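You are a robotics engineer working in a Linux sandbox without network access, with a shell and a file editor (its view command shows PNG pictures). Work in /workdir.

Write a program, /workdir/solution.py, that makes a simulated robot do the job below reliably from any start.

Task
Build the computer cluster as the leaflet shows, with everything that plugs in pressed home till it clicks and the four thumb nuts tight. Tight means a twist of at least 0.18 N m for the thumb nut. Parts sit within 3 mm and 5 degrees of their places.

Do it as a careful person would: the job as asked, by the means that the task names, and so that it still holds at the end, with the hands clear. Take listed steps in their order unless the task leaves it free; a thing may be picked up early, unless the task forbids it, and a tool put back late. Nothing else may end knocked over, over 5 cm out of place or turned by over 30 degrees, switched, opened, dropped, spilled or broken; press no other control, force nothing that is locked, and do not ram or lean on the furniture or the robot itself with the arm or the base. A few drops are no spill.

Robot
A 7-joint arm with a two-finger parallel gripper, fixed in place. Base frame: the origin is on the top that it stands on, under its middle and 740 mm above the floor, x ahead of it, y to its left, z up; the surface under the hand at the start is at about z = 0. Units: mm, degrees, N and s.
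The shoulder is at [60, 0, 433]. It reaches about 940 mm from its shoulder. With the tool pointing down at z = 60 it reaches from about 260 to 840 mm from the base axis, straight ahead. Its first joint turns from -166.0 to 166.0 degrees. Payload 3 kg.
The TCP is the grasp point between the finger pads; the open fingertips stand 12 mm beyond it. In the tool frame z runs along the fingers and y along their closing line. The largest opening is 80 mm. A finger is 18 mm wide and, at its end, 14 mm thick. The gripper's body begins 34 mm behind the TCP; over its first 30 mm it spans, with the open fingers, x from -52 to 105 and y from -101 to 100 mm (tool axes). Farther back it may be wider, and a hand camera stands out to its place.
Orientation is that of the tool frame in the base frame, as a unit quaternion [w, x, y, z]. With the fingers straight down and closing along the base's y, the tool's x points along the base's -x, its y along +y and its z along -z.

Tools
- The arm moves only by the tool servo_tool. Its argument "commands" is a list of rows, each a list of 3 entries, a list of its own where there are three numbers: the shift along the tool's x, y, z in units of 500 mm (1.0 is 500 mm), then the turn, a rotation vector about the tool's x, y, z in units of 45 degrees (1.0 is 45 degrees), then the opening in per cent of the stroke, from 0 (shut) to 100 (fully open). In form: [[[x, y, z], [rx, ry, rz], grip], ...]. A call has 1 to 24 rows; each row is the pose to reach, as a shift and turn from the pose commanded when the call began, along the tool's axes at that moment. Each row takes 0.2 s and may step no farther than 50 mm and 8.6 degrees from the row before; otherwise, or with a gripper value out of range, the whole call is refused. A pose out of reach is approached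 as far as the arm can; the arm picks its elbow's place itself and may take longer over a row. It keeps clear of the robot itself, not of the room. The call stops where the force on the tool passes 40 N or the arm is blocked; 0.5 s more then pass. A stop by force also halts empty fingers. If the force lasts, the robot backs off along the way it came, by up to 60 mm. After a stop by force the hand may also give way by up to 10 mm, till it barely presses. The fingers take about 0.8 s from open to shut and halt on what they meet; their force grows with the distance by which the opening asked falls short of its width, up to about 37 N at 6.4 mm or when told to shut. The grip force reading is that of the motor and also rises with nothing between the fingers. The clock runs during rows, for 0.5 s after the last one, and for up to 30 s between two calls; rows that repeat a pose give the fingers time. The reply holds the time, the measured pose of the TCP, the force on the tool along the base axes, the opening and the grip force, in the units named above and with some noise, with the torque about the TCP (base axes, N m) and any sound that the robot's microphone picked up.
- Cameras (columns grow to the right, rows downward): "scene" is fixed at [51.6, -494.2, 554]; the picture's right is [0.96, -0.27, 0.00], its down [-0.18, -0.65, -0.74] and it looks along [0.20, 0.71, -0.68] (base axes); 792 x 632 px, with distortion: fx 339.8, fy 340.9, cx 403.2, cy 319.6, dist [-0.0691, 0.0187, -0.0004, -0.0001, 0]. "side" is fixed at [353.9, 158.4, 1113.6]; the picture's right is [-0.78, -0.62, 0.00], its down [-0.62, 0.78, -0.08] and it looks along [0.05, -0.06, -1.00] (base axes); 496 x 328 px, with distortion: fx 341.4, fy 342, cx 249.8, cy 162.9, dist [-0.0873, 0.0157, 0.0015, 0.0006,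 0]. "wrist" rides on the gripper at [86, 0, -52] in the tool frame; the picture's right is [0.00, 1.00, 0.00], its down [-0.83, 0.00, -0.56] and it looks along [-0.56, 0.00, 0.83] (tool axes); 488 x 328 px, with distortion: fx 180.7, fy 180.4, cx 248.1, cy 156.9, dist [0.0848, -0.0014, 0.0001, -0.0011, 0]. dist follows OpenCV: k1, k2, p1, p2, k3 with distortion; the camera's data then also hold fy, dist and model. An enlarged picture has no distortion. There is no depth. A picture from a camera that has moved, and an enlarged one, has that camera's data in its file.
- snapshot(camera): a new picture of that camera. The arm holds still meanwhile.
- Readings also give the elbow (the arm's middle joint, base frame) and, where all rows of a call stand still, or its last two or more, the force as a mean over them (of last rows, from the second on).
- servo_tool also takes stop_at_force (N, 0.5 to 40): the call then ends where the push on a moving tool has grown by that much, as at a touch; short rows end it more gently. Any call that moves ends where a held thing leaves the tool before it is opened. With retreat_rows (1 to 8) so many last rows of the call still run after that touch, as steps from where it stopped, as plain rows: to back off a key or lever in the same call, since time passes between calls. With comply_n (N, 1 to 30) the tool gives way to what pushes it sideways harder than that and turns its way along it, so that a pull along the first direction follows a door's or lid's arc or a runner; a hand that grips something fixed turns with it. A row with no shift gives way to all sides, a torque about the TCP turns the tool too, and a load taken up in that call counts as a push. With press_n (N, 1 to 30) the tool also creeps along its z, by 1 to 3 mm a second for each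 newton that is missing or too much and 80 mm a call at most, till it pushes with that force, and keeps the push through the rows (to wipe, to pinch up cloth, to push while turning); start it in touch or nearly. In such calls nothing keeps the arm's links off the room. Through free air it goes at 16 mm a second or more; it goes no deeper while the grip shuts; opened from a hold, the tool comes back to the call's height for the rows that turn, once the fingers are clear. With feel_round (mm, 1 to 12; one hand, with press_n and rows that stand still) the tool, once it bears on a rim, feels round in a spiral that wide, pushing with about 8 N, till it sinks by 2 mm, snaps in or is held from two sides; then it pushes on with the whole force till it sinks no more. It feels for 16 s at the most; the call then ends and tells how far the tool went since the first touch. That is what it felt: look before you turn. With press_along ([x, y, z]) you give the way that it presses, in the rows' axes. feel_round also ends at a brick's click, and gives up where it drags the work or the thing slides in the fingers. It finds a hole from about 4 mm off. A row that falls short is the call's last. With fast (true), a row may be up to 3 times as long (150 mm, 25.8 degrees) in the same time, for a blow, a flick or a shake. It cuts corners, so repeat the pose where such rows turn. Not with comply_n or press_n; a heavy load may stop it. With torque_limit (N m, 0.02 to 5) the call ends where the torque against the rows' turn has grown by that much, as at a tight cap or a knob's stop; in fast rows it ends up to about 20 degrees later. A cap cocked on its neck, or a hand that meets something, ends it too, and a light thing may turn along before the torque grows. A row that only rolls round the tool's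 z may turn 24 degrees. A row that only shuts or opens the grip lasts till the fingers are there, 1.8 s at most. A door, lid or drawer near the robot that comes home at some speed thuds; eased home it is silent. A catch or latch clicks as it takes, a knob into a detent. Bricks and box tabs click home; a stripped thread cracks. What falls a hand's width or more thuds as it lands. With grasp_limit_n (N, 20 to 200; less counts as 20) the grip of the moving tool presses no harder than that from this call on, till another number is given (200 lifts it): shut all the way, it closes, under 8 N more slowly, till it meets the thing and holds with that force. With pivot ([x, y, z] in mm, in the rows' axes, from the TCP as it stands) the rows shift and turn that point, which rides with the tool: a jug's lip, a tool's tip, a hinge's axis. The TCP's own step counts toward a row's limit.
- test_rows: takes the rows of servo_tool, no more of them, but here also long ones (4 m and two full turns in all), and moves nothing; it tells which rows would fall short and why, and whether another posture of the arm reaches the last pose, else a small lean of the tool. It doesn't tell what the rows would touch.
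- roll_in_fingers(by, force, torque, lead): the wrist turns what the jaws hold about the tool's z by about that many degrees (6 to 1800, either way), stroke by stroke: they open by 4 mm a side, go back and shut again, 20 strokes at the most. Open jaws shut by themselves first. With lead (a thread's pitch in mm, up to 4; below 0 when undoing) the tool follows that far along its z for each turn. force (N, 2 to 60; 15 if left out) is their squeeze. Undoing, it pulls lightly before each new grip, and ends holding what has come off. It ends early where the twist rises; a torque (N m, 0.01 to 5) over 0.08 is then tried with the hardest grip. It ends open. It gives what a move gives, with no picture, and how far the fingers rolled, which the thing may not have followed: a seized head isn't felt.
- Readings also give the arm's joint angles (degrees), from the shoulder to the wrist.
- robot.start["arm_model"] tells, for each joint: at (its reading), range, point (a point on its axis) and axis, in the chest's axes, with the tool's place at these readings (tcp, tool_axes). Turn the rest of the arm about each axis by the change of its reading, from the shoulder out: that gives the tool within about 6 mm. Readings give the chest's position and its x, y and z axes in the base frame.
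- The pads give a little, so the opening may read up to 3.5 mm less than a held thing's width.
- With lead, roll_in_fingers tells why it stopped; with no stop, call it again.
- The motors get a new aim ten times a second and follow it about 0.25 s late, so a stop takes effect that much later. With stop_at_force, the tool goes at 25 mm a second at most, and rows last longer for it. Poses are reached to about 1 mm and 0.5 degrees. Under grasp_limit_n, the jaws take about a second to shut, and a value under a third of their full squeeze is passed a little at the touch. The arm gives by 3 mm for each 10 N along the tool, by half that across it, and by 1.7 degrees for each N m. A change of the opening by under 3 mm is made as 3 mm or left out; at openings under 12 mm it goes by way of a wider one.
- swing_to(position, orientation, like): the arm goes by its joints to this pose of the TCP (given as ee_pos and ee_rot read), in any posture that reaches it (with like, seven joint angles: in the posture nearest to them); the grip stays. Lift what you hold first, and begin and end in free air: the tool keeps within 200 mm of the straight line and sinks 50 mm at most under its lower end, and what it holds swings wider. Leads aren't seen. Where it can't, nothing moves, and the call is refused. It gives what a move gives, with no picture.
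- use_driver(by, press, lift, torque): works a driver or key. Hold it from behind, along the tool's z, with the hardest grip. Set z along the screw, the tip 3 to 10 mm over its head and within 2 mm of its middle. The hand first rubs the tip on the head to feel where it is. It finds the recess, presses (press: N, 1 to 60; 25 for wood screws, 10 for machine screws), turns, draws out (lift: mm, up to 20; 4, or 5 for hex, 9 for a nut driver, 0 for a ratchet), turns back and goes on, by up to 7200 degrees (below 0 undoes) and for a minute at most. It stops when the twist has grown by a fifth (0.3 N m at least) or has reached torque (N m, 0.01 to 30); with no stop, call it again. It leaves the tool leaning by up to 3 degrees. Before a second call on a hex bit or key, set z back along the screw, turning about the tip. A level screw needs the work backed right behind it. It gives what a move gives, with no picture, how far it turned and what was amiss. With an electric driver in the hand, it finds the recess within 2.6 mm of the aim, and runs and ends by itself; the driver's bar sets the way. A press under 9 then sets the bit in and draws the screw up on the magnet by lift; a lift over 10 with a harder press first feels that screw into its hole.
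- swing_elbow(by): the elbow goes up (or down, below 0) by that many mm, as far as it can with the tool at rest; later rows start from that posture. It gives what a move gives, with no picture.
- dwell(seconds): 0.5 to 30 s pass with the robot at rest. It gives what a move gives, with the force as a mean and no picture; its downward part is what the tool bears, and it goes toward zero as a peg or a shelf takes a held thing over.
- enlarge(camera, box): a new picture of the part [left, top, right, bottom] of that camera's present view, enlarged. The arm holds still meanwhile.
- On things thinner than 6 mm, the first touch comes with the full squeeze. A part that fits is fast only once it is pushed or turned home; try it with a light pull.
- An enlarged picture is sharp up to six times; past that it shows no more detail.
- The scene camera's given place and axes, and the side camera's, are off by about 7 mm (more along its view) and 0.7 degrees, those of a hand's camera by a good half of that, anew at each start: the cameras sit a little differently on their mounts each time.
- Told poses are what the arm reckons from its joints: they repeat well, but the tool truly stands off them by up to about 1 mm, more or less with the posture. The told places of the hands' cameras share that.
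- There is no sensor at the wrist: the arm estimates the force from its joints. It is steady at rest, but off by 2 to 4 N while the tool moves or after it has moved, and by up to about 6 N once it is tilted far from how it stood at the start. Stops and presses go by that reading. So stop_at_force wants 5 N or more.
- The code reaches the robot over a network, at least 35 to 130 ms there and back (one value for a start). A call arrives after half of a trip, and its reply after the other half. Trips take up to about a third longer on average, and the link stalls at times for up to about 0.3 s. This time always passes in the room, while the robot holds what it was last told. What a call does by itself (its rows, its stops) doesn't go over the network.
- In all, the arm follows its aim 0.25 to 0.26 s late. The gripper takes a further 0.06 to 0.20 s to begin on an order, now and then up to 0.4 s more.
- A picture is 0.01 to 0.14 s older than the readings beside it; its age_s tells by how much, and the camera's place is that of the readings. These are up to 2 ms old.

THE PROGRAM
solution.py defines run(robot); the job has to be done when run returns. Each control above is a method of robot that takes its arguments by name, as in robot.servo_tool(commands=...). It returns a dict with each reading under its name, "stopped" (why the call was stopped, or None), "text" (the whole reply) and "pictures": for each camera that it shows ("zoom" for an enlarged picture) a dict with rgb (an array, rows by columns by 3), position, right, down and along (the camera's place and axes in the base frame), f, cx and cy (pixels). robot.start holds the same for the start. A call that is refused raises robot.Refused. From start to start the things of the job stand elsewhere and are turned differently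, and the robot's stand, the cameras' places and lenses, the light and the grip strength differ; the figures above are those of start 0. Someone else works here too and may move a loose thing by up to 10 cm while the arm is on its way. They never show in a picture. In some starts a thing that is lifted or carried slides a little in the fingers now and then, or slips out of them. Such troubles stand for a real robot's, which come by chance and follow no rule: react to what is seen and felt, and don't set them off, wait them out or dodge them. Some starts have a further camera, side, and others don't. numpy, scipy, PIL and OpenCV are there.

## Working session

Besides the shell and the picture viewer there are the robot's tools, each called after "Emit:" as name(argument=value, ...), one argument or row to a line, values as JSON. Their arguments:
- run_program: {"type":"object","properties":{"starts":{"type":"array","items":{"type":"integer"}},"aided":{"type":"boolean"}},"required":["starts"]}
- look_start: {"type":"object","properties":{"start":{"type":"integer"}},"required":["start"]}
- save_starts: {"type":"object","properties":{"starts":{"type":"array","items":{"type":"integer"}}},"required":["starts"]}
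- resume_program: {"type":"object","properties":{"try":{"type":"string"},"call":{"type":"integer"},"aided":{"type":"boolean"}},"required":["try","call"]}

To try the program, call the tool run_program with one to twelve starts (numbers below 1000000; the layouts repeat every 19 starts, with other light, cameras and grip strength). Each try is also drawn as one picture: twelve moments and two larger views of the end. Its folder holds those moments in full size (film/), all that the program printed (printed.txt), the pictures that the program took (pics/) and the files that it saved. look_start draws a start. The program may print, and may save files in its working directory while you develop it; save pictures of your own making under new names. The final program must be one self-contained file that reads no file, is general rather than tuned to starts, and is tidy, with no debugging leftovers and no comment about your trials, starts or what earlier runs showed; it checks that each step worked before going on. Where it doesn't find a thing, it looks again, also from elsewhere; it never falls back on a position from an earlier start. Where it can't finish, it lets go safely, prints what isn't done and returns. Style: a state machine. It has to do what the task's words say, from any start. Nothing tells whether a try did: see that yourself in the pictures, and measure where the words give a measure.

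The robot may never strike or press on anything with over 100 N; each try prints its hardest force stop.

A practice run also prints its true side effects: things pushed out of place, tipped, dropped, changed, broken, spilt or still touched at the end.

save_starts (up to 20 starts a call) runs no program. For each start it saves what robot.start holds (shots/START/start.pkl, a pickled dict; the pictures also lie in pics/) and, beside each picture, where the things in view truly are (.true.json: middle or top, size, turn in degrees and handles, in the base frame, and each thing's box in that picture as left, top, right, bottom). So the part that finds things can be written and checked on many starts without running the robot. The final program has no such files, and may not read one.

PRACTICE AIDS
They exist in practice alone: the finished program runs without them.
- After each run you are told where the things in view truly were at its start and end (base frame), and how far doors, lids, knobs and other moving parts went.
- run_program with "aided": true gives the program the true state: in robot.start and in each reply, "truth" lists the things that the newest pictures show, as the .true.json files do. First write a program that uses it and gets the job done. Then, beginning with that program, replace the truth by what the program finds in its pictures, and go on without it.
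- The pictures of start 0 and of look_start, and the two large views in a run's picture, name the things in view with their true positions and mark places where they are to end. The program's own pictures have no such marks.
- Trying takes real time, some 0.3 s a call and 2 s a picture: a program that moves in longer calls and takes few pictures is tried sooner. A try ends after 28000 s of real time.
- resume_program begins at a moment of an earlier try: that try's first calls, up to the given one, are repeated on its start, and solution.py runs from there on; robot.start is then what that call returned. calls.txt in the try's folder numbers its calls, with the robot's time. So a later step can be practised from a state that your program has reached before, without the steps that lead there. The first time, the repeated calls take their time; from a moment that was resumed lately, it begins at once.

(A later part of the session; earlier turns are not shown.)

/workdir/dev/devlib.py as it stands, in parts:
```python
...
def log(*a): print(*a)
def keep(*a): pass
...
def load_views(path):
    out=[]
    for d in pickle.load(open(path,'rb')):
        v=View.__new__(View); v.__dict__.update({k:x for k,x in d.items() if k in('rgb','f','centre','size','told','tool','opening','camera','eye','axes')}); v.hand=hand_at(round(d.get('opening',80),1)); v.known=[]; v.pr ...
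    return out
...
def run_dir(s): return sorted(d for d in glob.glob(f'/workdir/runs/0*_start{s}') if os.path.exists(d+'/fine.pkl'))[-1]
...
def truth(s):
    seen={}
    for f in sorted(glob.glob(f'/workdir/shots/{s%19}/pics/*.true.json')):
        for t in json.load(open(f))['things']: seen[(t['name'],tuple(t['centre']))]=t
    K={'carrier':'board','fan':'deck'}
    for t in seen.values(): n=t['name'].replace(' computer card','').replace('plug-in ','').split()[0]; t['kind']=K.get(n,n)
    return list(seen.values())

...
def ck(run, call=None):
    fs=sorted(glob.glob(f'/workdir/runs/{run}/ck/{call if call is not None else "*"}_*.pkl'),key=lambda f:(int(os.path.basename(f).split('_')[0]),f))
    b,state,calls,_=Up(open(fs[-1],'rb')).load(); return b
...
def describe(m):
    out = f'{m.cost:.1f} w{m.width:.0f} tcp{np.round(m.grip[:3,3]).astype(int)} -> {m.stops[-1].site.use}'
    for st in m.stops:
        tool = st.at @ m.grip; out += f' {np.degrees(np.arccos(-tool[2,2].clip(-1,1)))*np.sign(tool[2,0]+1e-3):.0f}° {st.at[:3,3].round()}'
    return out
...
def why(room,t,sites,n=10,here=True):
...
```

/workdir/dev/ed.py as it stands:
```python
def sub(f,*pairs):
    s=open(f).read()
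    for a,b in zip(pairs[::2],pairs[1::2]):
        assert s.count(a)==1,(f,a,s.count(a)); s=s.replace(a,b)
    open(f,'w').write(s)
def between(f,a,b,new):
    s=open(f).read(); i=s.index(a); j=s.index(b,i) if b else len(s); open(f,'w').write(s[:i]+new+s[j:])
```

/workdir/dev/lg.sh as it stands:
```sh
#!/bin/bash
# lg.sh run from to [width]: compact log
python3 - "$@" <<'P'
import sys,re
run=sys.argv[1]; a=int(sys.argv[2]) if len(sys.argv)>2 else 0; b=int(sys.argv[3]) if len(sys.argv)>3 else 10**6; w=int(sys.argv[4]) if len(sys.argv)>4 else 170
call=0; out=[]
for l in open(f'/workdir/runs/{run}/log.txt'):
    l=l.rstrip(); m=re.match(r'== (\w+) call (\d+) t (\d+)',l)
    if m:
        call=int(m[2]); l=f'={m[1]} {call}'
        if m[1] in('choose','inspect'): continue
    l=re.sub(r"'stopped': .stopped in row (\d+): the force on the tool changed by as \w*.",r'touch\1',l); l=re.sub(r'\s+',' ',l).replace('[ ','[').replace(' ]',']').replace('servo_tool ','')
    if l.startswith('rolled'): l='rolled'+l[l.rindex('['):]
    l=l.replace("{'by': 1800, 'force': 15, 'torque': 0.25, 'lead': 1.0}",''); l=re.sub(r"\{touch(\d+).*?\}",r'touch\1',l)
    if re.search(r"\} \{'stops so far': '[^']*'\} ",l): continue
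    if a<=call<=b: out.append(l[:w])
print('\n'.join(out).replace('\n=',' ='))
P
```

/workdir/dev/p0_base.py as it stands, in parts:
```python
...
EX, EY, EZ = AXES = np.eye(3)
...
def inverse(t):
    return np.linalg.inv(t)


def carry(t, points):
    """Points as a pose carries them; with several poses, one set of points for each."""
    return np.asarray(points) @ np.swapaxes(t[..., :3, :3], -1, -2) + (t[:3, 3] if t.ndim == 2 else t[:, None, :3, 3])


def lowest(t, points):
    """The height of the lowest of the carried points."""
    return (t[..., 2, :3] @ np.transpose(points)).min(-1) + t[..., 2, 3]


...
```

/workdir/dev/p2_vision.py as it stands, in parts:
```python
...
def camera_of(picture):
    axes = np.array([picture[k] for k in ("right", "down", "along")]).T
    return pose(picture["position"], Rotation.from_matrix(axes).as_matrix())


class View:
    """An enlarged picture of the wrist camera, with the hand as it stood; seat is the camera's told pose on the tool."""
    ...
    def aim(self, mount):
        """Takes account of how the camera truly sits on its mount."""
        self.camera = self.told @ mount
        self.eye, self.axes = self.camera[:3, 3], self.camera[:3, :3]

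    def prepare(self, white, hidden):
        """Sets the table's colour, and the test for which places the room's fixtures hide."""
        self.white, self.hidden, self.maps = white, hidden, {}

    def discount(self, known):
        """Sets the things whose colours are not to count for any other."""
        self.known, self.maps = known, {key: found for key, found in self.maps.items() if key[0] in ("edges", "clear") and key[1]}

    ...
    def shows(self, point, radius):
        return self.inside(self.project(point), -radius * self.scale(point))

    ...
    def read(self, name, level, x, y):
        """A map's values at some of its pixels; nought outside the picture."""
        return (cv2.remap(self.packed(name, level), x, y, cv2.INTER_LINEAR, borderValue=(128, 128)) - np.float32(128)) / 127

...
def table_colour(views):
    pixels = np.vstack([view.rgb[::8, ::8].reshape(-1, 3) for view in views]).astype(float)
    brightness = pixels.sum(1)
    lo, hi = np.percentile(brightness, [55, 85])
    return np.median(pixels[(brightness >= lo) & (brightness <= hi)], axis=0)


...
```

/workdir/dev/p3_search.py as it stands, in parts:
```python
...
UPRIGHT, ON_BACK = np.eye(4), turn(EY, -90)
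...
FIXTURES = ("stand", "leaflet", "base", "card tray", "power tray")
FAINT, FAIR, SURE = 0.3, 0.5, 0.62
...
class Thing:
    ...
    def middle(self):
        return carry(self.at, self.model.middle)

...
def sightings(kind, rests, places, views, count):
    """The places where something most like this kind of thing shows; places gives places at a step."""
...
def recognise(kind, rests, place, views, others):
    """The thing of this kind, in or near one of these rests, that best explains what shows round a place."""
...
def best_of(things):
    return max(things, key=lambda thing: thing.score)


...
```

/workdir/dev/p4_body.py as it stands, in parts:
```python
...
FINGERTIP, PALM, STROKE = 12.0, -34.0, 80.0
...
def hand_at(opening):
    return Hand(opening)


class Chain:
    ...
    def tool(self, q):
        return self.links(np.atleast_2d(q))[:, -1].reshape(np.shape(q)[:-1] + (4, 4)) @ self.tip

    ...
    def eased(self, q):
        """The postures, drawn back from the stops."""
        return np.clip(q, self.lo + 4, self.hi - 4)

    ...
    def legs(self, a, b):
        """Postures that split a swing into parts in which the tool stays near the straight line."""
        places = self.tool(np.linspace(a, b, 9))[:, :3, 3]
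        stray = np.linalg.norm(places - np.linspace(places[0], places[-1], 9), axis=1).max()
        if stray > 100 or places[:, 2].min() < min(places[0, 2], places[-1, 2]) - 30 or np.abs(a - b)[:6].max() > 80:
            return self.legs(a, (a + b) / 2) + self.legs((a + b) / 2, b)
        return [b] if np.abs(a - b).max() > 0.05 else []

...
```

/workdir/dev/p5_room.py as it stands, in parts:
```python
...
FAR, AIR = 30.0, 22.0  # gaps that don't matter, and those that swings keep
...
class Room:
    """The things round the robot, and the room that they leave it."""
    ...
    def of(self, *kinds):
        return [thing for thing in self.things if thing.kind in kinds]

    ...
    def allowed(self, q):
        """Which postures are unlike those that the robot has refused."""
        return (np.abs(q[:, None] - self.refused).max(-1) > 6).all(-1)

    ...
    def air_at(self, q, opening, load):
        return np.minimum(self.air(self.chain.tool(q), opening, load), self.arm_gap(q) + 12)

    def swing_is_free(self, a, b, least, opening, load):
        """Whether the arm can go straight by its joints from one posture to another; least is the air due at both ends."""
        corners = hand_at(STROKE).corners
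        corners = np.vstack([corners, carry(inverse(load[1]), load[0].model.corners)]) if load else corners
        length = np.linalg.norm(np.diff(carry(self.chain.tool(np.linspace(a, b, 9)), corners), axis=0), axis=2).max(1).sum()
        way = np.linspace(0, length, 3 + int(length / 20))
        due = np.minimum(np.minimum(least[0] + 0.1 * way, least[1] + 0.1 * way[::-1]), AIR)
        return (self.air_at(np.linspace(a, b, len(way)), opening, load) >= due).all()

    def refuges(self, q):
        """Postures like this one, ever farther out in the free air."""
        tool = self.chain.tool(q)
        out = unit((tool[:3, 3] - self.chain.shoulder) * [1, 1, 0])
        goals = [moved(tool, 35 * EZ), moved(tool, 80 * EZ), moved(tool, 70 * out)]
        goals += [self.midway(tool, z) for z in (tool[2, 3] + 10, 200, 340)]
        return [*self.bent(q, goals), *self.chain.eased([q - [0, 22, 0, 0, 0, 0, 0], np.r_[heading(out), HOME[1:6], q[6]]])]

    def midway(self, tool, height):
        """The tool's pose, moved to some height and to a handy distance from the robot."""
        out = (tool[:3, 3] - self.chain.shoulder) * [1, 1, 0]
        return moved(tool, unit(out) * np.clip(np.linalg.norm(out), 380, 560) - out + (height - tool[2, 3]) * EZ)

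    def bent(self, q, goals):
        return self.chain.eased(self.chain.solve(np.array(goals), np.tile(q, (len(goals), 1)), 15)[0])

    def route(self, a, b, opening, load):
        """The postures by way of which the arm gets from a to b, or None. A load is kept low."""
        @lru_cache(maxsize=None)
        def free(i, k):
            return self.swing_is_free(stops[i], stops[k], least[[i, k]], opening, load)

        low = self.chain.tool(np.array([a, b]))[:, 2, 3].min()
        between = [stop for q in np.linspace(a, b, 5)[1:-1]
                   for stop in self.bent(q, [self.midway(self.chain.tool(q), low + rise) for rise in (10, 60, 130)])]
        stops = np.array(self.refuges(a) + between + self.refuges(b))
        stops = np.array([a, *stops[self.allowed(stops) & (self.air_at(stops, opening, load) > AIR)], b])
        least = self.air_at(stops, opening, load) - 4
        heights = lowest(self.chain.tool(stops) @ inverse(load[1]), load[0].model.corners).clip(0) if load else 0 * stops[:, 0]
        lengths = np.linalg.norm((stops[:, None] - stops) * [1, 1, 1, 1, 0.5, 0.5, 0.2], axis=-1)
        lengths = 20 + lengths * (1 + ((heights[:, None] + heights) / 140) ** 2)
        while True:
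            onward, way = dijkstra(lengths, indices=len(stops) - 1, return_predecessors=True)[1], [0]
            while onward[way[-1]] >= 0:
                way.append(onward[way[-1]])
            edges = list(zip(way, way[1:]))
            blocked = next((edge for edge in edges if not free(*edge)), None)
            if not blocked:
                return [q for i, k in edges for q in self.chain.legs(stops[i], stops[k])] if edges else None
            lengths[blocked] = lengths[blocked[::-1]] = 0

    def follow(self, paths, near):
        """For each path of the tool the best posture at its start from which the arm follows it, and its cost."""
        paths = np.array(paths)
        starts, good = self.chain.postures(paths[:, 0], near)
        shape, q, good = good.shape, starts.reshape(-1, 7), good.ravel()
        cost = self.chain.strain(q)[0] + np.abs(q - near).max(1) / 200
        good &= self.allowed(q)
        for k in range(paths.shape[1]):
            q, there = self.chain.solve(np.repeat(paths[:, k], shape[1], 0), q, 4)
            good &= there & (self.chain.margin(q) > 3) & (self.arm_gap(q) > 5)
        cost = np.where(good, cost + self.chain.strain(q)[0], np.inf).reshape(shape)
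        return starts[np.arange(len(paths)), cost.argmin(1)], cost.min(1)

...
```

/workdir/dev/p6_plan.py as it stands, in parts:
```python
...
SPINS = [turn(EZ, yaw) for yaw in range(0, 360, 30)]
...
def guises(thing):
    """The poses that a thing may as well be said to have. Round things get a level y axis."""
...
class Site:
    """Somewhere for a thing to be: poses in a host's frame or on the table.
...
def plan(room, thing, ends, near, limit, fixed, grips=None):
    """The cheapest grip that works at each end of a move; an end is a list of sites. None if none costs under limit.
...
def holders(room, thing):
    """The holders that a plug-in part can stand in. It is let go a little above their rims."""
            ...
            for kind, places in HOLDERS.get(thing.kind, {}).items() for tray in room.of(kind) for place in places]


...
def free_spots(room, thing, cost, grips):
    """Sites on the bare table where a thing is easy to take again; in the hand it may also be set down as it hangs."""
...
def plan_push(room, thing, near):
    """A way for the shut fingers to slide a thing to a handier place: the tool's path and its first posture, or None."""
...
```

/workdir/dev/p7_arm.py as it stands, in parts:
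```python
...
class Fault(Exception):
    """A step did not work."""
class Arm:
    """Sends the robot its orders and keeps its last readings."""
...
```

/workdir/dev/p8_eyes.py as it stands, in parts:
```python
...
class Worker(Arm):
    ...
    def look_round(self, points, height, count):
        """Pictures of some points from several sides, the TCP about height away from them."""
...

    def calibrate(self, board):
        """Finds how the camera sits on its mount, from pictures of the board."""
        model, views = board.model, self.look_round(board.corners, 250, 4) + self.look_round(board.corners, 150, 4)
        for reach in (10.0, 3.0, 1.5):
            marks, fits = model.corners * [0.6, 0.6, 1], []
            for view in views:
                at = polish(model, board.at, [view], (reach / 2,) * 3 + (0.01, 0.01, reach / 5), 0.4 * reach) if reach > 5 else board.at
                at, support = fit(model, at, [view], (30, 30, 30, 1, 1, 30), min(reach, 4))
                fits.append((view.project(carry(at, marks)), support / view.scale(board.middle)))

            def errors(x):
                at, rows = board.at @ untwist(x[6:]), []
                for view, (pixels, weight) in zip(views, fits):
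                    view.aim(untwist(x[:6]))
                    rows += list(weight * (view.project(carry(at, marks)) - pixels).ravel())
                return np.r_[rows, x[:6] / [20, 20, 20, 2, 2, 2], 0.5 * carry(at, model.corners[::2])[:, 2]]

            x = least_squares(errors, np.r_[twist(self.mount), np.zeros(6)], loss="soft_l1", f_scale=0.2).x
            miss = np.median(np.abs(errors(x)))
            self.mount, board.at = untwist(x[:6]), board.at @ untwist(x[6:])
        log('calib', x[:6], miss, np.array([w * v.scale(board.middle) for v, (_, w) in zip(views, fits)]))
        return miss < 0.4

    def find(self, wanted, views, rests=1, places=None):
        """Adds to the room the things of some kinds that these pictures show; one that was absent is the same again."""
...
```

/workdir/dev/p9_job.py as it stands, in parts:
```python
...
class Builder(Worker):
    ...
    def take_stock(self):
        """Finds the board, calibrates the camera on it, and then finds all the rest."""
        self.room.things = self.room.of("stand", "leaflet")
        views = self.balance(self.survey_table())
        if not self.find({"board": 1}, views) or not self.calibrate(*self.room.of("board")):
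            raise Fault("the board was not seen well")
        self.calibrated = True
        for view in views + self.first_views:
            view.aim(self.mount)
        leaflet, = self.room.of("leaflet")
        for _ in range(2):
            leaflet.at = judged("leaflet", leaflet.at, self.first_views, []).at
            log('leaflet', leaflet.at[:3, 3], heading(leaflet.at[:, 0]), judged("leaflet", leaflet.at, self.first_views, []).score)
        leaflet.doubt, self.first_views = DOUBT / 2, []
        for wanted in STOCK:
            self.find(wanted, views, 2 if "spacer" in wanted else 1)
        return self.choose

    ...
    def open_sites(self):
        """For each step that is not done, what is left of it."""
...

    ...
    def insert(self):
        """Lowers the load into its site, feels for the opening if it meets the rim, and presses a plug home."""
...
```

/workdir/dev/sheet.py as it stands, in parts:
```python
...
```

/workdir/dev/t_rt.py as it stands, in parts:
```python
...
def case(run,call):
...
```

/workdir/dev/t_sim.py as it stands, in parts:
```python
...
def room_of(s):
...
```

```bash
cd /workdir/dev; cat > /tmp/e1.py <<'E'
from ed import *
between('p5_room.py', "    def swing_is_free(", "    def refuges(", '''    def swing_is_free(self, a, b, least, air, opening, load):
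        """Whether the arm keeps some air, straight by its joints from one posture to another; least is due at the ends."""
        corners = hand_at(STROKE).corners
        corners = np.vstack([corners, carry(inverse(load[1]), load[0].model.corners)]) if load else corners
        length = np.linalg.norm(np.diff(carry(self.chain.tool(np.linspace(a, b, 9)), corners), axis=0), axis=2).max(1).sum()
        way = np.linspace(0, length, 3 + int(length / air))
        due = np.minimum(np.minimum(least[0] + 0.1 * way, least[1] + 0.1 * way[::-1]), air)
        return (self.air_at(np.linspace(a, b, len(way)), opening, load) >= due).all()

''')
between('p5_room.py', "    def route(", "    def follow(", '''    def route(self, a, b, opening, load):
        """The postures by way of which the arm gets from a to b, or None. In a tight place less air has to do."""
        low, random = self.chain.tool(np.array([a, b]))[:, 2, 3].min(), np.random.default_rng(len(self.refused))
        between = [stop for q in np.linspace(a, b, 5)[1:-1]
                   for stop in self.bent(q, [self.midway(self.chain.tool(q), low + rise) for rise in (10, 60, 130)])]
        stops = np.array(self.refuges(a) + between + self.refuges(b))
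        for air, scatter in ((AIR, 8), (14, 16), (12, 25), (8, 0)):
            good = stops[self.allowed(stops) & (self.air_at(stops, opening, load) > air)]
            way = self.way_through(np.array([a, *good, b]), air, opening, load)
            if way:
                return [q for leg in zip(way, way[1:]) for q in self.chain.legs(*leg)]
            stops = np.vstack([stops, self.chain.eased(np.repeat([a, b], 2 * scatter, 0) + random.normal(0, scatter, (4 * scatter, 7)))])
        return None

    def way_through(self, stops, air, opening, load):
        """The best free way from the first of some postures to the last, or None. A load is kept low."""
        @lru_cache(maxsize=None)
        def free(i, k):
            return self.swing_is_free(stops[i], stops[k], least[[i, k]], air, opening, load)

        least = self.air_at(stops, opening, load) - 4
        heights = lowest(self.chain.tool(stops) @ inverse(load[1]), load[0].model.corners).clip(0) if load else 0 * stops[:, 0]
        lengths = np.linalg.norm((stops[:, None] - stops) * [1, 1, 1, 1, 0.5, 0.5, 0.2], axis=-1)
        lengths = 20 + lengths * (1 + ((heights[:, None] + heights) / 140) ** 2)
        for _ in range(300):
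            onward, way = dijkstra(lengths, indices=len(stops) - 1, return_predecessors=True)[1], [0]
            while onward[way[-1]] >= 0:
                way.append(onward[way[-1]])
            blocked = next((edge for edge in zip(way, way[1:]) if not free(*edge)), None)
            if not blocked:
                return list(stops[way]) if len(way) > 1 else None
            lengths[blocked] = lengths[blocked[::-1]] = 0
        return None

''')
E
PYTHONPATH=. python3 /tmp/e1.py; cat > t_rt2.py <<'E'
from t_rt import *
import devlib
orig=Room.way_through
def wt(self,stops,air,*a):
    t=time.time(); r=orig(self,stops,air,*a); print('   ',air,len(stops),r and len(r),f'{time.time()-t:.1f}s'); return r
Room.way_through=wt
for run,call in [('023_start1',1770),('023_start12',1475),('023_start9',378)]:
    b,room,a,q,op,load=case(run,call); r=room.route(a,q,op,load); print(run,r and np.array(r).round(), r and room.chain.tool(np.array(r))[:,:3,3].round())
E
python3 t_rt2.py
```

```text
    22.0 24 None 0.8s
    14 43 3 0.3s
023_start1 [[ 64.  26.  11. 148.  74.   7.  -4.]
 [ 82.  29.   1. 137.  24.  19.  52.]
 [ 82.  32.  -1. 131.  19.  19.  63.]] [[191. 355.  94.]
 [123. 462. 101.]
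 [150. 500. 106.]]
    22.0 21 None 0.3s
    14 40 3 0.6s
023_start12 [[ -12.   15.   10.  157. -102.   21.   -6.]
 [ -38.   25.   14.  142.  -47.   28.  -75.]
 [ -64.   35.   17.  126.    7.   36. -143.]] [[ 385.   12.  127.]
 [ 445. -163.  112.]
 [ 422. -324.   98.]]
    22.0 17 None 0.2s
    14 30 3 0.2s
023_start9 [[ 35.  63.  11.  60.  -9.  91. -11.]
 [ 36.  70.   2.  62. -10.  98.  -7.]] [[548. 424. 145.]
 [531. 316.  71.]]
```

```bash
cd /workdir/dev; ./lg.sh 023_start11 0 2000 200 | grep -v travel | head -20; ./lg.sh 023_start4 0 200 200 | grep -v travel | head; ls /workdir/runs/023_start11 /workdir/runs/023_start11/ck | head -40; cat p3_search.py
```

```text
=rise 0 =find_leaflet 1
hunt [('leaflet', [639.0, 265.0, 93.0], 0.53), ('leaflet', [343.0, 359.0, 93.0], 0.2)] =take_stock 17
hunt [('board', [205.0, 528.0, -3.0], 0.24), ('board', [216.0, 451.0, 7.0], 0.19)]
FAULT the board was not seen well =recover 94 =take_stock 94
hunt [('board', [208.0, 529.0, -1.0], 0.14), ('board', [363.0, 715.0, 0.0], 0.0)]
FAULT the board was not seen well =recover 190 =take_stock 190
hunt [('board', [206.0, 528.0, 1.0], 0.25), ('board', [207.0, 621.0, 0.0], 0.0)]
FAULT the board was not seen well =recover 293 =take_stock 293
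hunt [('board', [210.0, 528.0, 0.0], 0.23), ('board', [363.0, 715.0, 0.0], 0.0)]
FAULT the board was not seen well =recover 370 =take_stock 370
hunt [('board', [206.0, 528.0, -1.0], 0.21), ('board', [374.0, 701.0, 6.0], 0.09)]
FAULT the board was not seen well =recover 463 =take_stock 463
hunt [('board', [211.0, 527.0, 3.0], 0.29), ('board', [363.0, 715.0, 0.0], 0.0)]
FAULT the board was not seen well =recover 568 =take_stock 568
hunt [('board', [215.0, 450.0, 6.0], 0.18), ('board', [209.0, 529.0, -2.0], 0.01)]
FAULT the board was not seen well =recover 645 =take_stock 645
hunt [('board', [204.0, 528.0, 0.0], 0.2), ('board', [363.0, 715.0, 0.0], 0.0)]
FAULT the board was not seen well =recover 738 =take_stock 738
hunt [('board', [209.0, 527.0, 2.0], 0.24), ('board', [363.0, 715.0, 0.0], 0.0)]
FAULT the board was not seen well =recover 843 =take_stock 843
=rise 0 =find_leaflet 1
hunt [('leaflet', [652.0, 383.0, 93.0], 0.49), ('leaflet', [290.0, 672.0, 93.0], 0.23)] =take_stock 17
hunt [('board', [245.0, 663.0, 0.0], 0.1), ('board', [251.0, 584.0, 7.0], 0.1)]
FAULT the board was not seen well =recover 96 =take_stock 96
hunt [('board', [245.0, 664.0, 3.0], 0.49), ('board', [254.0, 574.0, 0.0], 0.0)]
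calib [-4.49 0.57 -0.1 -0.24 0. 0.07] 0.12050758196561166 [0.85 0.86 0.81 0.85 0.84 0.83 0.81 0.82]
leaflet [523.12 378.51 1.69] -89.24701524983993 0.5011866813428681
leaflet [523.08 378.62 2.03] -89.25067376287642 0.5022201789820776
hunt [('deck', [237.0, 83.0, 12.0], 0.59), ('deck', [402.0, 638.0, 16.0], 0.34)]
hunt [('base', [284.0, 350.0, 45.0], 0.57), ('base', [244.0, 87.0, 44.0], 0.16)]
/workdir/runs/023_start11:
calls.txt
ck
film
film.png
k
log.txt
pics
printed.txt
replies.txt
solution.py

/workdir/runs/023_start11/ck:
0_0.00_0000.pkl
1013_635.40_0000.pkl
1142_736.30_0000.pkl
1151_776.10_0001.pkl
1161_787.10_0002.pkl
1167_793.60_0003.pkl
1174_804.70_0004.pkl
1180_810.70_0005.pkl
1187_821.20_0006.pkl
1195_833.80_0007.pkl
1206_847.40_0009.pkl
1209_850.00_0011.pkl
1212_853.90_0012.pkl
1214_859.30_0012.pkl
1216_862.00_0012.pkl
1225_871.60_0013.pkl
1230_879.40_0014.pkl
17_14.40_0000.pkl
190_120.50_0000.pkl
1_1.20_0000.pkl
293_186.90_0000.pkl
370_234.70_0000.pkl
463_293.00_0000.pkl
568_356.90_0000.pkl
645_403.70_0000.pkl
738_463.30_0000.pkl
843_526.50_0000.pkl
# ----------------------------------------------------------------------------- finding things

PLUGS = (*CARD_COLOURS, "drive", "power", "fuse")
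UPRIGHT, ON_BACK = np.eye(4), turn(EY, -90)
RESTS = {**{kind: [ON_BACK, turn(EY, 90), turn(EX, 90), turn(EX, -90), turn(EX, 180), UPRIGHT] for kind in PLUGS},
         "spacer": [UPRIGHT, turn(EX, 90)], "nut": [UPRIGHT, turn(EX, 180), turn(EX, 90)], "leaflet": [turn(EX, 57)]}
FURNITURE = ("board", "leaflet", "deck", "base", "card tray", "power tray")
FIXTURES = ("stand", "leaflet", "base", "card tray", "power tray")
FAINT, FAIR, SURE = 0.3, 0.5, 0.62
DOUBT = 3.0  # mm by which a thing may be off till it is seen from near by


def rests_of(kind):
    return RESTS.get(kind, [UPRIGHT])


class Thing:
    """One thing on the table, where it is believed to be."""

    def __init__(self, kind, at, score=1.0):
        self.kind, self.model, self.at, self.score = kind, MODELS[kind], at, score
        self.site, self.doubt, self.moves, self.failed = None, DOUBT, 0, []

    @property
    def loose(self):
        """Whether it is a part that is not built in yet."""
        return self.kind not in FIXTURES and (self.site is None or self.site.use == "holder")

    @property
    def root(self):
        """The thing on the table that carries it."""
        return self.site.host.root if self.site else self

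    @property
    def middle(self):
        return carry(self.at, self.model.middle)

    @property
    def corners(self):
        return carry(self.at, self.model.corners)

    def distance(self, points):
        return self.model.distance(carry(inverse(self.at), points))


def grounded(places, things):
    """The places, each on the table or on the highest plate that lies there."""
    places = places * [1.0, 1.0, 0.0]
    for thing in things:
        if thing.kind in FURNITURE and thing.kind != "leaflet":
            plate = max(thing.model.solids, key=lambda solid: solid.half[0])
            on = (np.abs(carry(inverse(thing.at), places)) < plate.half)[:, :2].all(1)
            places[on, 2] = np.maximum(places[on, 2], thing.at[2, 3] + plate.hi[2])
    return places


def resting(model, axes, places):
    """Poses of a model, turned so, with its middle over these places and its lowest point at their height."""
    poses = np.tile(axes, (len(places), 1, 1))
    poses[:, :3, 3] = places - np.r_[carry(axes, model.middle)[:2], lowest(axes, model.shell)]
    return poses


def headings(kind, rest, grain):
    """The ways that a thing may be turned on the table, in steps that move its rim by about two grains."""
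    if kind in ("spacer", "nut") and abs(rest[2, 2]) > 0.9:
        return [rest]
    full = 180 if kind in ("base", "deck", "spacer") else 360
    return [turn(EZ, yaw) @ rest for yaw in spread(0, full, np.degrees(2 * grain / MODELS[kind].radius))]


def grain_of(kind):
    return float(np.clip(MODELS[kind].radius / 9, 2.2, 12))


def tried(kind, rests, places, views, grain, samples):
    """A pose for each rest, heading and place, and how well each explains the pictures."""
    model = MODELS[kind]
    poses = [resting(model, axes, places) for rest in rests for axes in headings(kind, rest, grain)]
    return np.array(poses), np.array([likeness(model, like, views, grain, samples) for like in poses])


def peaks(marks, scores, gap, count):
    """The best few of some points or poses, of which no two have all their marks within gap."""
    left, found = np.argsort(-scores)[:min(3000, (scores > 0).sum())], []
    while len(found) < count and len(left):
        found.append(left[0])
        left = left[np.linalg.norm(marks[left] - marks[left[0]], axis=-1).max(-1) > gap]
    return found


def sightings(kind, rests, places, views, count):
    """The places where something most like this kind of thing shows; places gives places at a step."""
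    grain = grain_of(kind)
    places = places(2.6 * grain)
    scores = np.max([likeness(MODELS[kind], resting(MODELS[kind], axes, places), views, 3 * grain, 8)
                     for rest in rests for axes in headings(kind, rest, 5 * grain)], axis=0)
    places = places[np.argsort(-scores)[:min(600, (scores > 0.2 * scores.max()).sum())]]
    places = (places[:, None] + 0.65 * grain * lattice([-1, 1], [-1, 1], [0])).reshape(-1, 3)
    if not len(places):
        return places
    scores = tried(kind, rests, places, views, 1.3 * grain, 30)[1].max(0)
    return places[peaks(places[:, None], scores, 0.6 * MODELS[kind].radius + 6, count)]


def oddness(kind, poses):
    """How unlikely poses are for a thing at rest: sunk into the table, high up, tilted or turned over."""
    foot = lowest(poses, MODELS[kind].shell[::3])
    leans = np.degrees(np.arccos((poses[:, 2, :3] @ np.array([rest[2, :3] for rest in rests_of(kind)]).T).clip(-1, 1)))
    return 0.02 * np.maximum(-foot - 1, 0) + 0.001 * (np.abs(foot) + leans.min(1) + leans[:, 0].clip(0, 70))


def judged(kind, at, views, others):
    """A thing at the pose near this one that fits the edges, with a score for how well it explains the pictures."""
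    model, near = MODELS[kind], [other for other in others if other.distance(carry(at, MODELS[kind].middle)) < 60]
    doubt = (30, 30, 0.3, 0.1, 0.1, 30) if kind in FIXTURES else (30, 30, 30, 8, 8, 30)
    covers = [other for other in near if other.kind not in FURNITURE or other.site]
    at, support = fit(model, at, views, doubt, 0.5 * grain_of(kind) + 1, covers, shift(*carry(at, model.middle)))
    gap = min([lowest(at, model.shell)] + [other.distance(carry(at, model.shell[::3])).min() for other in near])
    sunk, afloat = max(-gap - 2.5, 0), np.clip(gap - 3, 0, 15) * (kind != "leaflet")
    colour = likeness(model, at[None], views, 0.4 * grain_of(kind), 90)[0]
    return Thing(kind, at, np.sqrt(colour * support) - oddness(kind, at[None])[0] - 0.02 * sunk - 0.006 * afloat)


def recognise(kind, rests, place, views, others):
    """The thing of this kind, in or near one of these rests, that best explains what shows round a place."""
    model, grain, small = MODELS[kind], grain_of(kind), kind not in FURNITURE
    views = [view for view in views if view.shows(place, 1.2 * model.radius)]
    ground = grounded(place[None], others if small else [])
    places = ground + lattice(*[np.arange(-2, 3) * grain] * 2, [0, 7, 14, 21] if small else [0])
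    scatter = (grain, grain, 4, 9, 9, 7) if small else (grain / 2, grain / 2, 0.01, 0.01, 0.01, 400 / model.radius)
    poses, scores = tried(kind, rests, places, views, grain, 40)
    poses, scores, found = poses.reshape(-1, 4, 4), scores.ravel(), [Thing(kind, shift(*(place - model.middle)), 0.0)]
    for k in peaks(carry(poses, model.corners[::7]), scores, 3.5 * grain, 4):
        if scores[k] > max(0.8 * scores.max(), 0.1):
            at = polish(model, poses[k], views, scatter, 0.7 * grain, lambda trials: oddness(kind, trials))
            found.append(judged(kind, at, views, others))
    return best_of(found)


def levelled(thing):
    """The thing's pose, laid flat on the table if it nearly lies so."""
    up = max((rest[2, :3] for rest in rests_of(thing.kind)), key=lambda up: up @ thing.at[2, :3])
    lean = Rotation.align_vectors([EZ], [thing.at[:3, :3] @ up])[0]
    at = pose(axes=lean.as_matrix() @ thing.at[:3, :3])
    at = moved(at, thing.middle - carry(at, thing.model.middle))
    foot, slight = lowest(at, thing.model.corners), np.degrees(lean.magnitude()) < min(5, 100 / thing.model.radius)
    if thing.kind in FURNITURE:
        return at if slight else thing.at
    return moved(at, -foot / 2 * EZ) if slight and abs(foot + 0.3) < 0.9 else thing.at


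def best_of(things):
    return max(things, key=lambda thing: thing.score)


def reconsidered(thing, views, others):
    """The thing, or one of its kind in another rest where that explains the pictures better."""
    rests = rests_of(thing.kind)
    if thing.score > SURE or len(rests) == 1:
        return thing
    return best_of([thing, recognise(thing.kind, rests, thing.middle, views, others)])


def hunt(wanted, rests, places, views, others):
    """The likeliest things of some kinds that look alike; wanted tells how many of each, rests how many rests to try."""
    total, found = sum(wanted.values()), []
    sites = np.vstack([sightings(kind, rests_of(kind)[:rests], places, views, 2 * count + 1) for kind, count in wanted.items()])
    for k in peaks(sites[:, None], np.arange(len(sites), 0, -1), 12, len(sites)):
        if sum(thing.score > SURE for thing in found) < total:
            new = best_of([recognise(kind, rests_of(kind)[:rests], sites[k], views, others) for kind in wanted])
            twins = [thing for thing in found if np.linalg.norm(thing.middle - new.middle) < 0.6 * new.model.radius]
            found = [thing for thing in found if thing not in twins] + [best_of([new, *twins])]
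    found = [reconsidered(thing, views, others) for thing in sorted(found, key=lambda thing: -thing.score)[:total + 1]]
    found.sort(key=lambda thing: -thing.score)
    log('hunt', [(t.kind, t.middle.round().tolist(), round(float(t.score), 2)) for t in found])
    return [thing for kind, count in wanted.items() for thing in [t for t in found if t.kind == kind and t.score > FAINT][:count]]
```

View /workdir/shots/11/pics/000_scene.png

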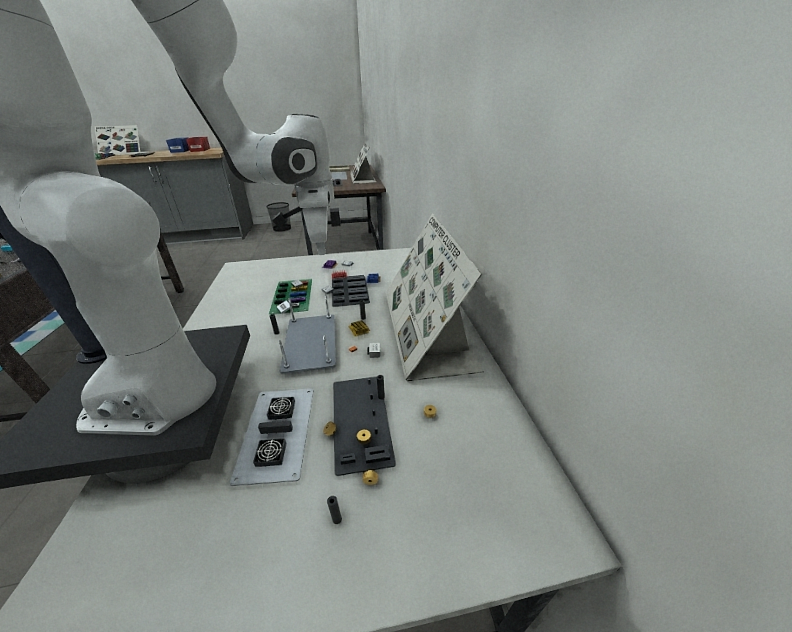

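```bash
cd /workdir/dev; ls /workdir/runs | tr '\n' ' '; ls /workdir/runs/023_start11/pics | head -5; cat /workdir/runs/023_start11/pics/$(ls /workdir/runs/023_start11/pics | grep json | sed -n 5p); python3 -c "
from devlib import *
d=pickle.load(open(run_dir(3)+'/fine.pkl','rb')); print(run_dir(3),os.listdir(run_dir(3)),type(d),len(d))
print(d.keys() if isinstance(d,dict) else d[0].keys())"; du -sh /workdir/runs; df -h /workdir | tail -1
```

```text
002_start1 003_start3 004_start3 005_start5 006_start8 006_start9 007_start0 007_start13 007_start3 007_start9 008_start0 008_start13 008_start16 009_start1 009_start2 009_start3 009_start4 009_start5 009_start6 009_start7 009_start8 010_start1 010_start10 010_start11 010_start12 010_start14 010_start15 010_start4 010_start9 011_start10 011_start12 011_start4 011_start9 012_start12 013_start12 014_start10 014_start12 014_start4 014_start9 015_start4 016_start4 017_start12 018_start4 019_start4 020_start4 021_start1 021_start11 021_start12 021_start14 021_start4 021_start9 022_start1 022_start11 022_start12 022_start14 022_start4 022_start9 023_start1 023_start11 023_start12 023_start14 023_start4 023_start9 000_scene.json
000_scene.png
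000_side.json
000_side.png
000_wrist.json
{"position": [400.9, 99.9, 530.1], "right": [-0.2853, 0.9585, 0.0017], "down": [0.7944, 0.2355, 0.5599], "along": [0.5362, 0.1611, -0.8286], "f": 361.8, "cx": 452.5, "cy": 5.7, "age_s": 0.089}/workdir/runs/009_start3 ['log.txt', 'film', 'calls.txt', 'calib_more.pkl', 'solution.py', 'fine.pkl', 'calib.pkl', 'printed.txt', 'pics', 'fine_more.pkl', 'coarse.pkl', 'film.png'] <class 'list'> 47
dict_keys(['rgb', 'f', 'centre', 'size', 'told', 'tool', 'opening', 'camera', 'eye', 'axes', 'white'])
8.8G	/workdir/runs
/dev/vda        252G   11G   71G  13% /
```

```bash
cd /workdir/dev; sed -n 1,6p /workdir/runs/023_start11/calls.txt | cut -c1-150; ls /workdir/runs/023_start11/pics | sed -n 7,20p | tr '\n' ' '; cat > t_bd.py <<'E'
from devlib import *
def run_views(run,a,b):
    st=pickle.load(open(f'/workdir/shots/{int(run.split("start")[1])%19}/start.pkl','rb')); arm=Arm.__new__(Arm); arm.read(st); seat=inverse(arm.tool)@camera_of(st['pictures']['wrist']); out=[]
    for f in sorted(glob.glob(f'/workdir/runs/{run}/pics/*zoom*.json')):
        n=int(os.path.basename(f).split('_')[0])
        if a<=n<b:
            p=json.load(open(f)); p['rgb']=cv2.imread(f[:-4]+'png')[...,::-1].copy(); out.append(View(p,camera_of(p)@inverse(seat),80,seat,np.eye(4)))
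    return out
E
ls /workdir/runs/023_start11/pics | tail -2; grep -c enlarge /workdir/runs/023_start11/calls.txt
```

```text
1 1.2 s servo_tool
2 3.3 s swing_to
3 4.1 s servo_tool
4 4.3 s enlarge
5 4.4 s enlarge
6 4.6 s enlarge
004_zoom.json 004_zoom.png 005_zoom.json 005_zoom.png 006_zoom.json 006_zoom.png 007_zoom.json 007_zoom.png 011_zoom.json 011_zoom.png 012_zoom.json 012_zoom.png 013_zoom.json 013_zoom.png 999_zoom.json
999_zoom.png
881
```

```bash
cd /workdir/dev; cat >> t_bd.py <<'E'
def test(name,views,s):
    room=room_of(s); bd,=room.of('board'); room.things=room.of('stand','leaflet'); w=table_colour(views)
    for v in views: v.prepare(w,room.hidden); v.aim(np.eye(4)); v.discount(room.things)
    t=time.time(); si=sightings('board',[UPRIGHT],room.places,views,3)
    print(name,len(views),np.linalg.norm((si-bd.middle)[:,:2],axis=1).round(),f'{time.time()-t:.0f}s',flush=True)
if __name__=='__main__':
    from t_sim import room_of
    e=[17,94,190,293,370,463,568]
    for a,b in zip(e,e[1:]): test('11',run_views('023_start11',a,b),11)
    test('4',run_views('023_start4',17,96),4)
    for s in range(17):
        try: test(str(s),load_views(run_dir(s)+'/fine.pkl'),s)
        except Exception as x: print(s,x)
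E
python3 t_bd.py
```

```text
11 55 [  4.  98. 241.] 4s
11 64 [  4. 115. 253.] 4s
11 73 [  4. 253.  89.] 5s
11 57 [  4.  98. 241.] 3s
11 67 [  4. 145.  89.] 4s
11 77 [  4. 241. 254.] 4s
4 54 [10. 77. 98.] 4s
0 54 [ 8. 85. 98.] 3s
1 58 [ 11. 101.  93.] 6s
2 62 [  6.  89. 258.] 4s
3 47 [601. 558. 710.] 7s
4 61 [ 10. 108.  98.] 5s
5 62 [  9.  83. 172.] 6s
6 59 [ 10. 101. 405.] 3s
7 55 [  3. 347.  88.] 3s
8 53 [  5.  80. 108.] 6s
9 62 [  9.  86. 150.] 4s
10 61 [  8. 330.  93.] 3s
11 57 [  4.  98. 241.] 3s
12 60 [  6. 105. 198.] 3s
13 61 [  8.  76. 131.] 3s
14 59 [  4. 144. 379.] 4s
15 57 [ 2. 83. 98.] 3s
16 62 [ 13. 325.  75.] 3s
```

```bash
cd /workdir/dev; python3 -c "
from t_bd import *
from t_sim import room_of
r=room_of(3); print([(t.kind,t.middle.round()) for t in r.of('board','base','leaflet','deck')]); print([(t['name'],t['centre']) for t in truth(3) if t['kind']=='board'])
vs=load_views(run_dir(3)+'/fine.pkl'); print(sum(v.shows(r.of('board')[0].middle,0) for v in vs))
"
```

```text
[('board', array([167., 629.,   5.])), ('leaflet', array([334., 594.,  93.])), ('deck', array([335., 535.,  12.])), ('base', array([281., 354.,  45.]))]
[('carrier board', [167.0, 629.0, 6.0])]
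4
```

View /workdir/shots/3/pics/000_scene.png

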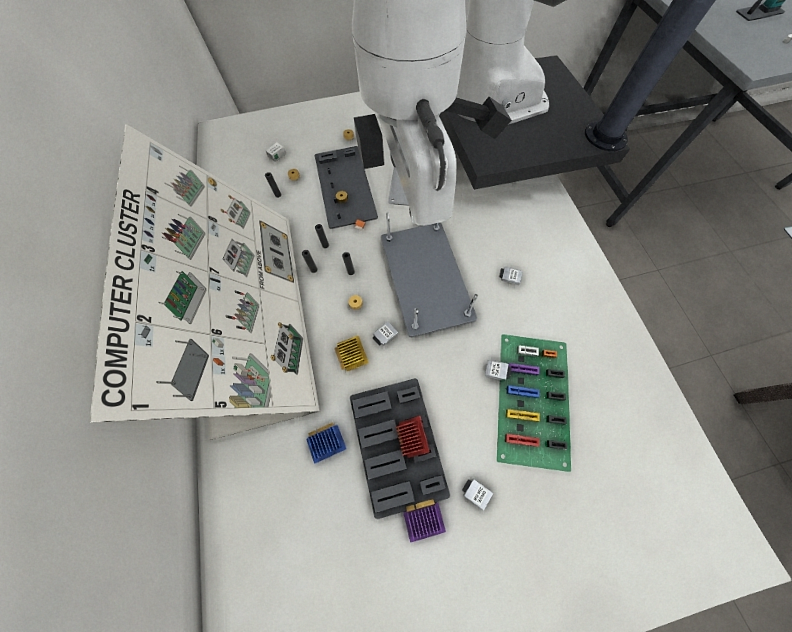

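```bash
cd /workdir/dev; cat > /tmp/e1.py <<'E'
from ed import *
sub('p9_job.py',
'''        if not self.find({"board": 1}, views) or not self.calibrate(*self.room.of("board")):
            raise Fault("the board was not seen well")
        self.calibrated = True
''','''        for view in views:
            view.discount(self.room.things)
        if not any(map(self.calibrate, sightings("board", [UPRIGHT], self.room.places, views, 1))):
            raise Fault("the board was not seen well")
        self.calibrated = True
''')
sub('p8_eyes.py',
'''    def calibrate(self, board):
        """Finds how the camera sits on its mount, from pictures of the board."""
        model, views''','''    def calibrate(self, place):
        """Finds the board near a place and, from pictures of it, how the camera sits on its mount. Gives whether it did."""
        views = self.look_round(place + 135 * carry(np.array(SPINS), [EX])[:, 0], 250, 2)
        board = best_of([recognise("board", [UPRIGHT], place, [view], []) for view in views])
        keep('board', views, [board])
        log('board', board.middle, board.score)
        if board.score < FAINT:
            return False
        model, views''',
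'''        return miss < 0.4
''','''        self.room.things += [board] * int(miss < 0.4)
        return miss < 0.4
''')
E
PYTHONPATH=. python3 /tmp/e1.py; ./lg.sh 023_start4 150 2000 170 | grep -v travel | tail -22; python3 - <<'E'
import sys; sys.path.insert(0,'/workdir/dev')
from devlib import *
b=ck('023_start4'); print([(t.kind,t.middle.round().tolist(),t.moves) for t in b.room.things if t.loose or t.kind in FIXTURES])
E
```

```text
 standoff [-0.22 -0.38 5.3 -0.19 0.03 -0.09] [-0.4, -0.4, -1.6]
 standoff [-0.22 -0.38 5.3 -0.19 0.03 -0.09] [-0.4, -0.4, -1.6]
 ! 625 {'press_n': 26, 'press_along': [-0.009411061235827063, 0.0007902946144719145, 0.9999554026859575]} {'heard': 'snap'} [-4.5, -7.6, 26.0] =release 625
opened [-0.26 0.1 0.6] [-0.1, -0.9, -1.5]
[90] close purple [532.4 673.16 6.84] 0.81 moved [5.83 9.36] up [1. 0. -0. 2.59]
[91] close deck [235.3 84.17 10.9] 0.65 moved [1.83 0.45] up [0. 0. 1. -0.6]
[92] close power tray [398.35 66.95 9.12] 0.78 moved [0.93 0.24] up [0. 0. 1. -0.38]
[93] close nut [409.33 335.64 7.78] 0.81 moved [1.69 13.1] up [-0.01 -0.01 1. -0.22]
[94] close nut [438.04 269.97 8.4] 0.8 moved [1.53 3.45] up [-0. -0.01 1. 0.4]
[95] close nut [482.42 160.76 7.12] 0.81 moved [1.86 3.8] up [-0.01 -0. 1. -0.88]
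[96] close nut [267.67 -94.58 7.96] 0.79 moved [2.45 3.82] up [0.04 -0.01 1. -0.03]
[97] close fuse [349.61 -131.97 2.11] 0.79 moved [3.18 2.86] up [1. -0. -0.01 2.15]
[98] close drive [75.73 525.16 3.51] 0.66 moved [1.49 0.93] up [1. -0.01 0.01 3.32]
[99] close drive [440.1 416.44 4.33] 0.66 moved [2.07 3.62] up [1. 0.02 0.01 4.2]
[100] close drive [171.79 351.84 4.65] 0.83 moved [0.97 0.91] up [1. -0.01 0.01 4.55]
[101] close drive [474.13 579.21 10.22] 0.66 moved [2.59 2.54] up [0.96 -0.01 -0.27 14.32]
[102] close power [560.72 66.35 9.17] 0.73 moved [1.04 3.45] up [1. -0.02 -0.01 9.28]
[103] close spacer [481.51 121.28 29.51] 0.8 moved [2.66 43.4] up [0. 0. 1. -0.49]
[104] close spacer [492.28 207.62 29.61] 0.79 moved [2.18 20.9] up [0. -0. 1. -0.39]
[105] close spacer [414.87 159.36 33.96] 0.77 moved [1.7 43.35] up [0. -0.01 1. 3.96]
[106] close spacer [291.63 -174.16 29.19] 0.93 moved [3.23 19.64] up [0. 0. 1. -0.81] =push 747 =uncover 747
EARLY STOP
[('stand', [-26.0, 45.0, 484.0], 0), ('leaflet', [654.0, 380.0, 94.0], 0), ('deck', [235.0, 84.0, 11.0], 0), ('base', [283.0, 351.0, 45.0], 0), ('card tray', [403.0, 625.0, 7.0], 0), ('power tray', [398.0, 67.0, 9.0], 0), ('purple', [532.0, 673.0, 7.0], 0), ('nut', [409.0, 336.0, 8.0], 0), ('nut', [438.0, 270.0, 8.0], 0), ('nut', [482.0, 161.0, 8.0], 0), ('nut', [268.0, -95.0, 8.0], 0), ('fuse', [350.0, -132.0, 2.0], 0), ('drive', [76.0, 525.0, 4.0], 1), ('drive', [440.0, 416.0, 5.0], 0), ('drive', [172.0, 352.0, 5.0], 0), ('drive', [474.0, 579.0, 10.0], 0), ('power', [561.0, 66.0, 10.0], 0), ('spacer', [482.0, 121.0, 30.0], 0), ('spacer', [492.0, 208.0, 30.0], 0), ('spacer', [415.0, 159.0, 34.0], 0), ('spacer', [292.0, -174.0, 30.0], 0)]
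```

View /workdir/shots/4/pics/000_scene.png

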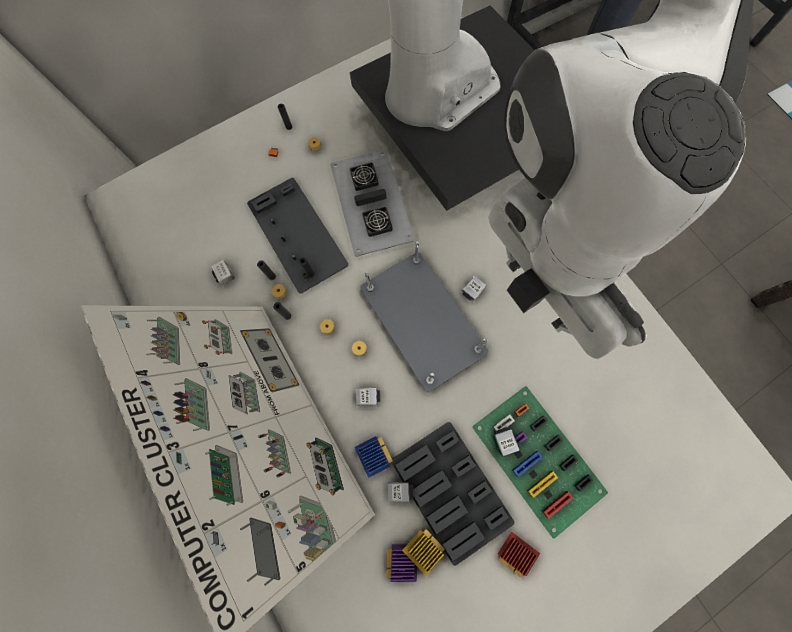

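```bash
cd /workdir/dev; cat > t_p4.py <<'E'
from devlib import *
import resource
b=ck('023_start4'); room=b.room; t,=room.of('purple'); print(t.at, t.doubt)
mem=lambda: resource.getrusage(0).ru_maxrss//1000
goals=[s for k,s in b.open_sites()[0]]
t0=time.time()
for nm,sites in (('goal',goals),('hold',holders(room,t)),('spots',free_spots(room,t,6,None))):
    m=plan(room,t,[[Site("here",None,guises(t))],sites],b.q,40,()); print(nm,m and describe(m),mem(),time.time()-t0)
why(room,t,free_spots(room,t,6,None),14)
print(plan_push(room,t,b.q),mem())
E
python3 t_p4.py
```

```text
[[  0.     0.55  -0.83 546.96]
 [ -0.     0.83   0.55 663.46]
 [  1.    -0.     0.     3.14]
 [  0.     0.     0.     1.  ]] 0.0
goal None 102 0.6344254016876221
hold None 104 0.8294460773468018
spots None 116 2.538587808609009
grips 8866 fam 86
grips 8866 fam 86
8.2 w36 [16.  0. 18.] | tilt nan eff inf {'leaflet': -1.9} | tilt 0 eff 0.2 {}
8.2 w44 [16.  0. 18.] | tilt nan eff inf {} | tilt 0 eff 0.2 {}
8.2 w44 [16.  0. 18.] | tilt nan eff inf {} | tilt 0 eff 0.3 {}
8.2 w36 [16.  0. 18.] | tilt nan eff inf {'leaflet': -1.9} | tilt 0 eff 0.3 {}
8.3 w44 [17.  0. 18.] | tilt 5 eff inf {'purple': 2.8} | tilt 5 eff 0.2 {'purple': 2.8}
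8.3 w44 [17.  0. 18.] | tilt 5 eff inf {'purple': 2.8} | tilt 5 eff 0.2 {'purple': 2.8}
8.3 w36 [17.  0. 18.] | tilt 5 eff inf {'leaflet': -6.4} | tilt 5 eff 0.2 {}
8.3 w36 [17.  0. 18.] | tilt 5 eff inf {} | tilt 5 eff 0.2 {}
8.3 w36 [17.  0. 18.] | tilt 5 eff inf {} | tilt 5 eff 0.3 {}
8.3 w36 [17.  0. 18.] | tilt 5 eff inf {'leaflet': -6.4} | tilt 5 eff 0.3 {}
8.3 w44 [17.  0. 18.] | tilt 5 eff inf {} | tilt 5 eff 0.2 {}
8.3 w44 [17.  0. 18.] | tilt 5 eff inf {} | tilt 5 eff 0.3 {}
8.4 w44 [17.  0. 18.] | tilt 10 eff inf {} | tilt 10 eff 0.2 {}
8.4 w44 [17.  0. 18.] | tilt 10 eff inf {} | tilt 10 eff 0.2 {}
None 736/workdir/dev/devlib.py:70: RuntimeWarning: invalid value encountered in arccos
  out+=f' | tilt {np.degrees(np.arccos(-tool[2,2])):.0f} eff {e.effort[p,r]:.1f} '+str({(k.kind if k else None):round(float(v),1) for k,v in gp.items() if v<3})
```

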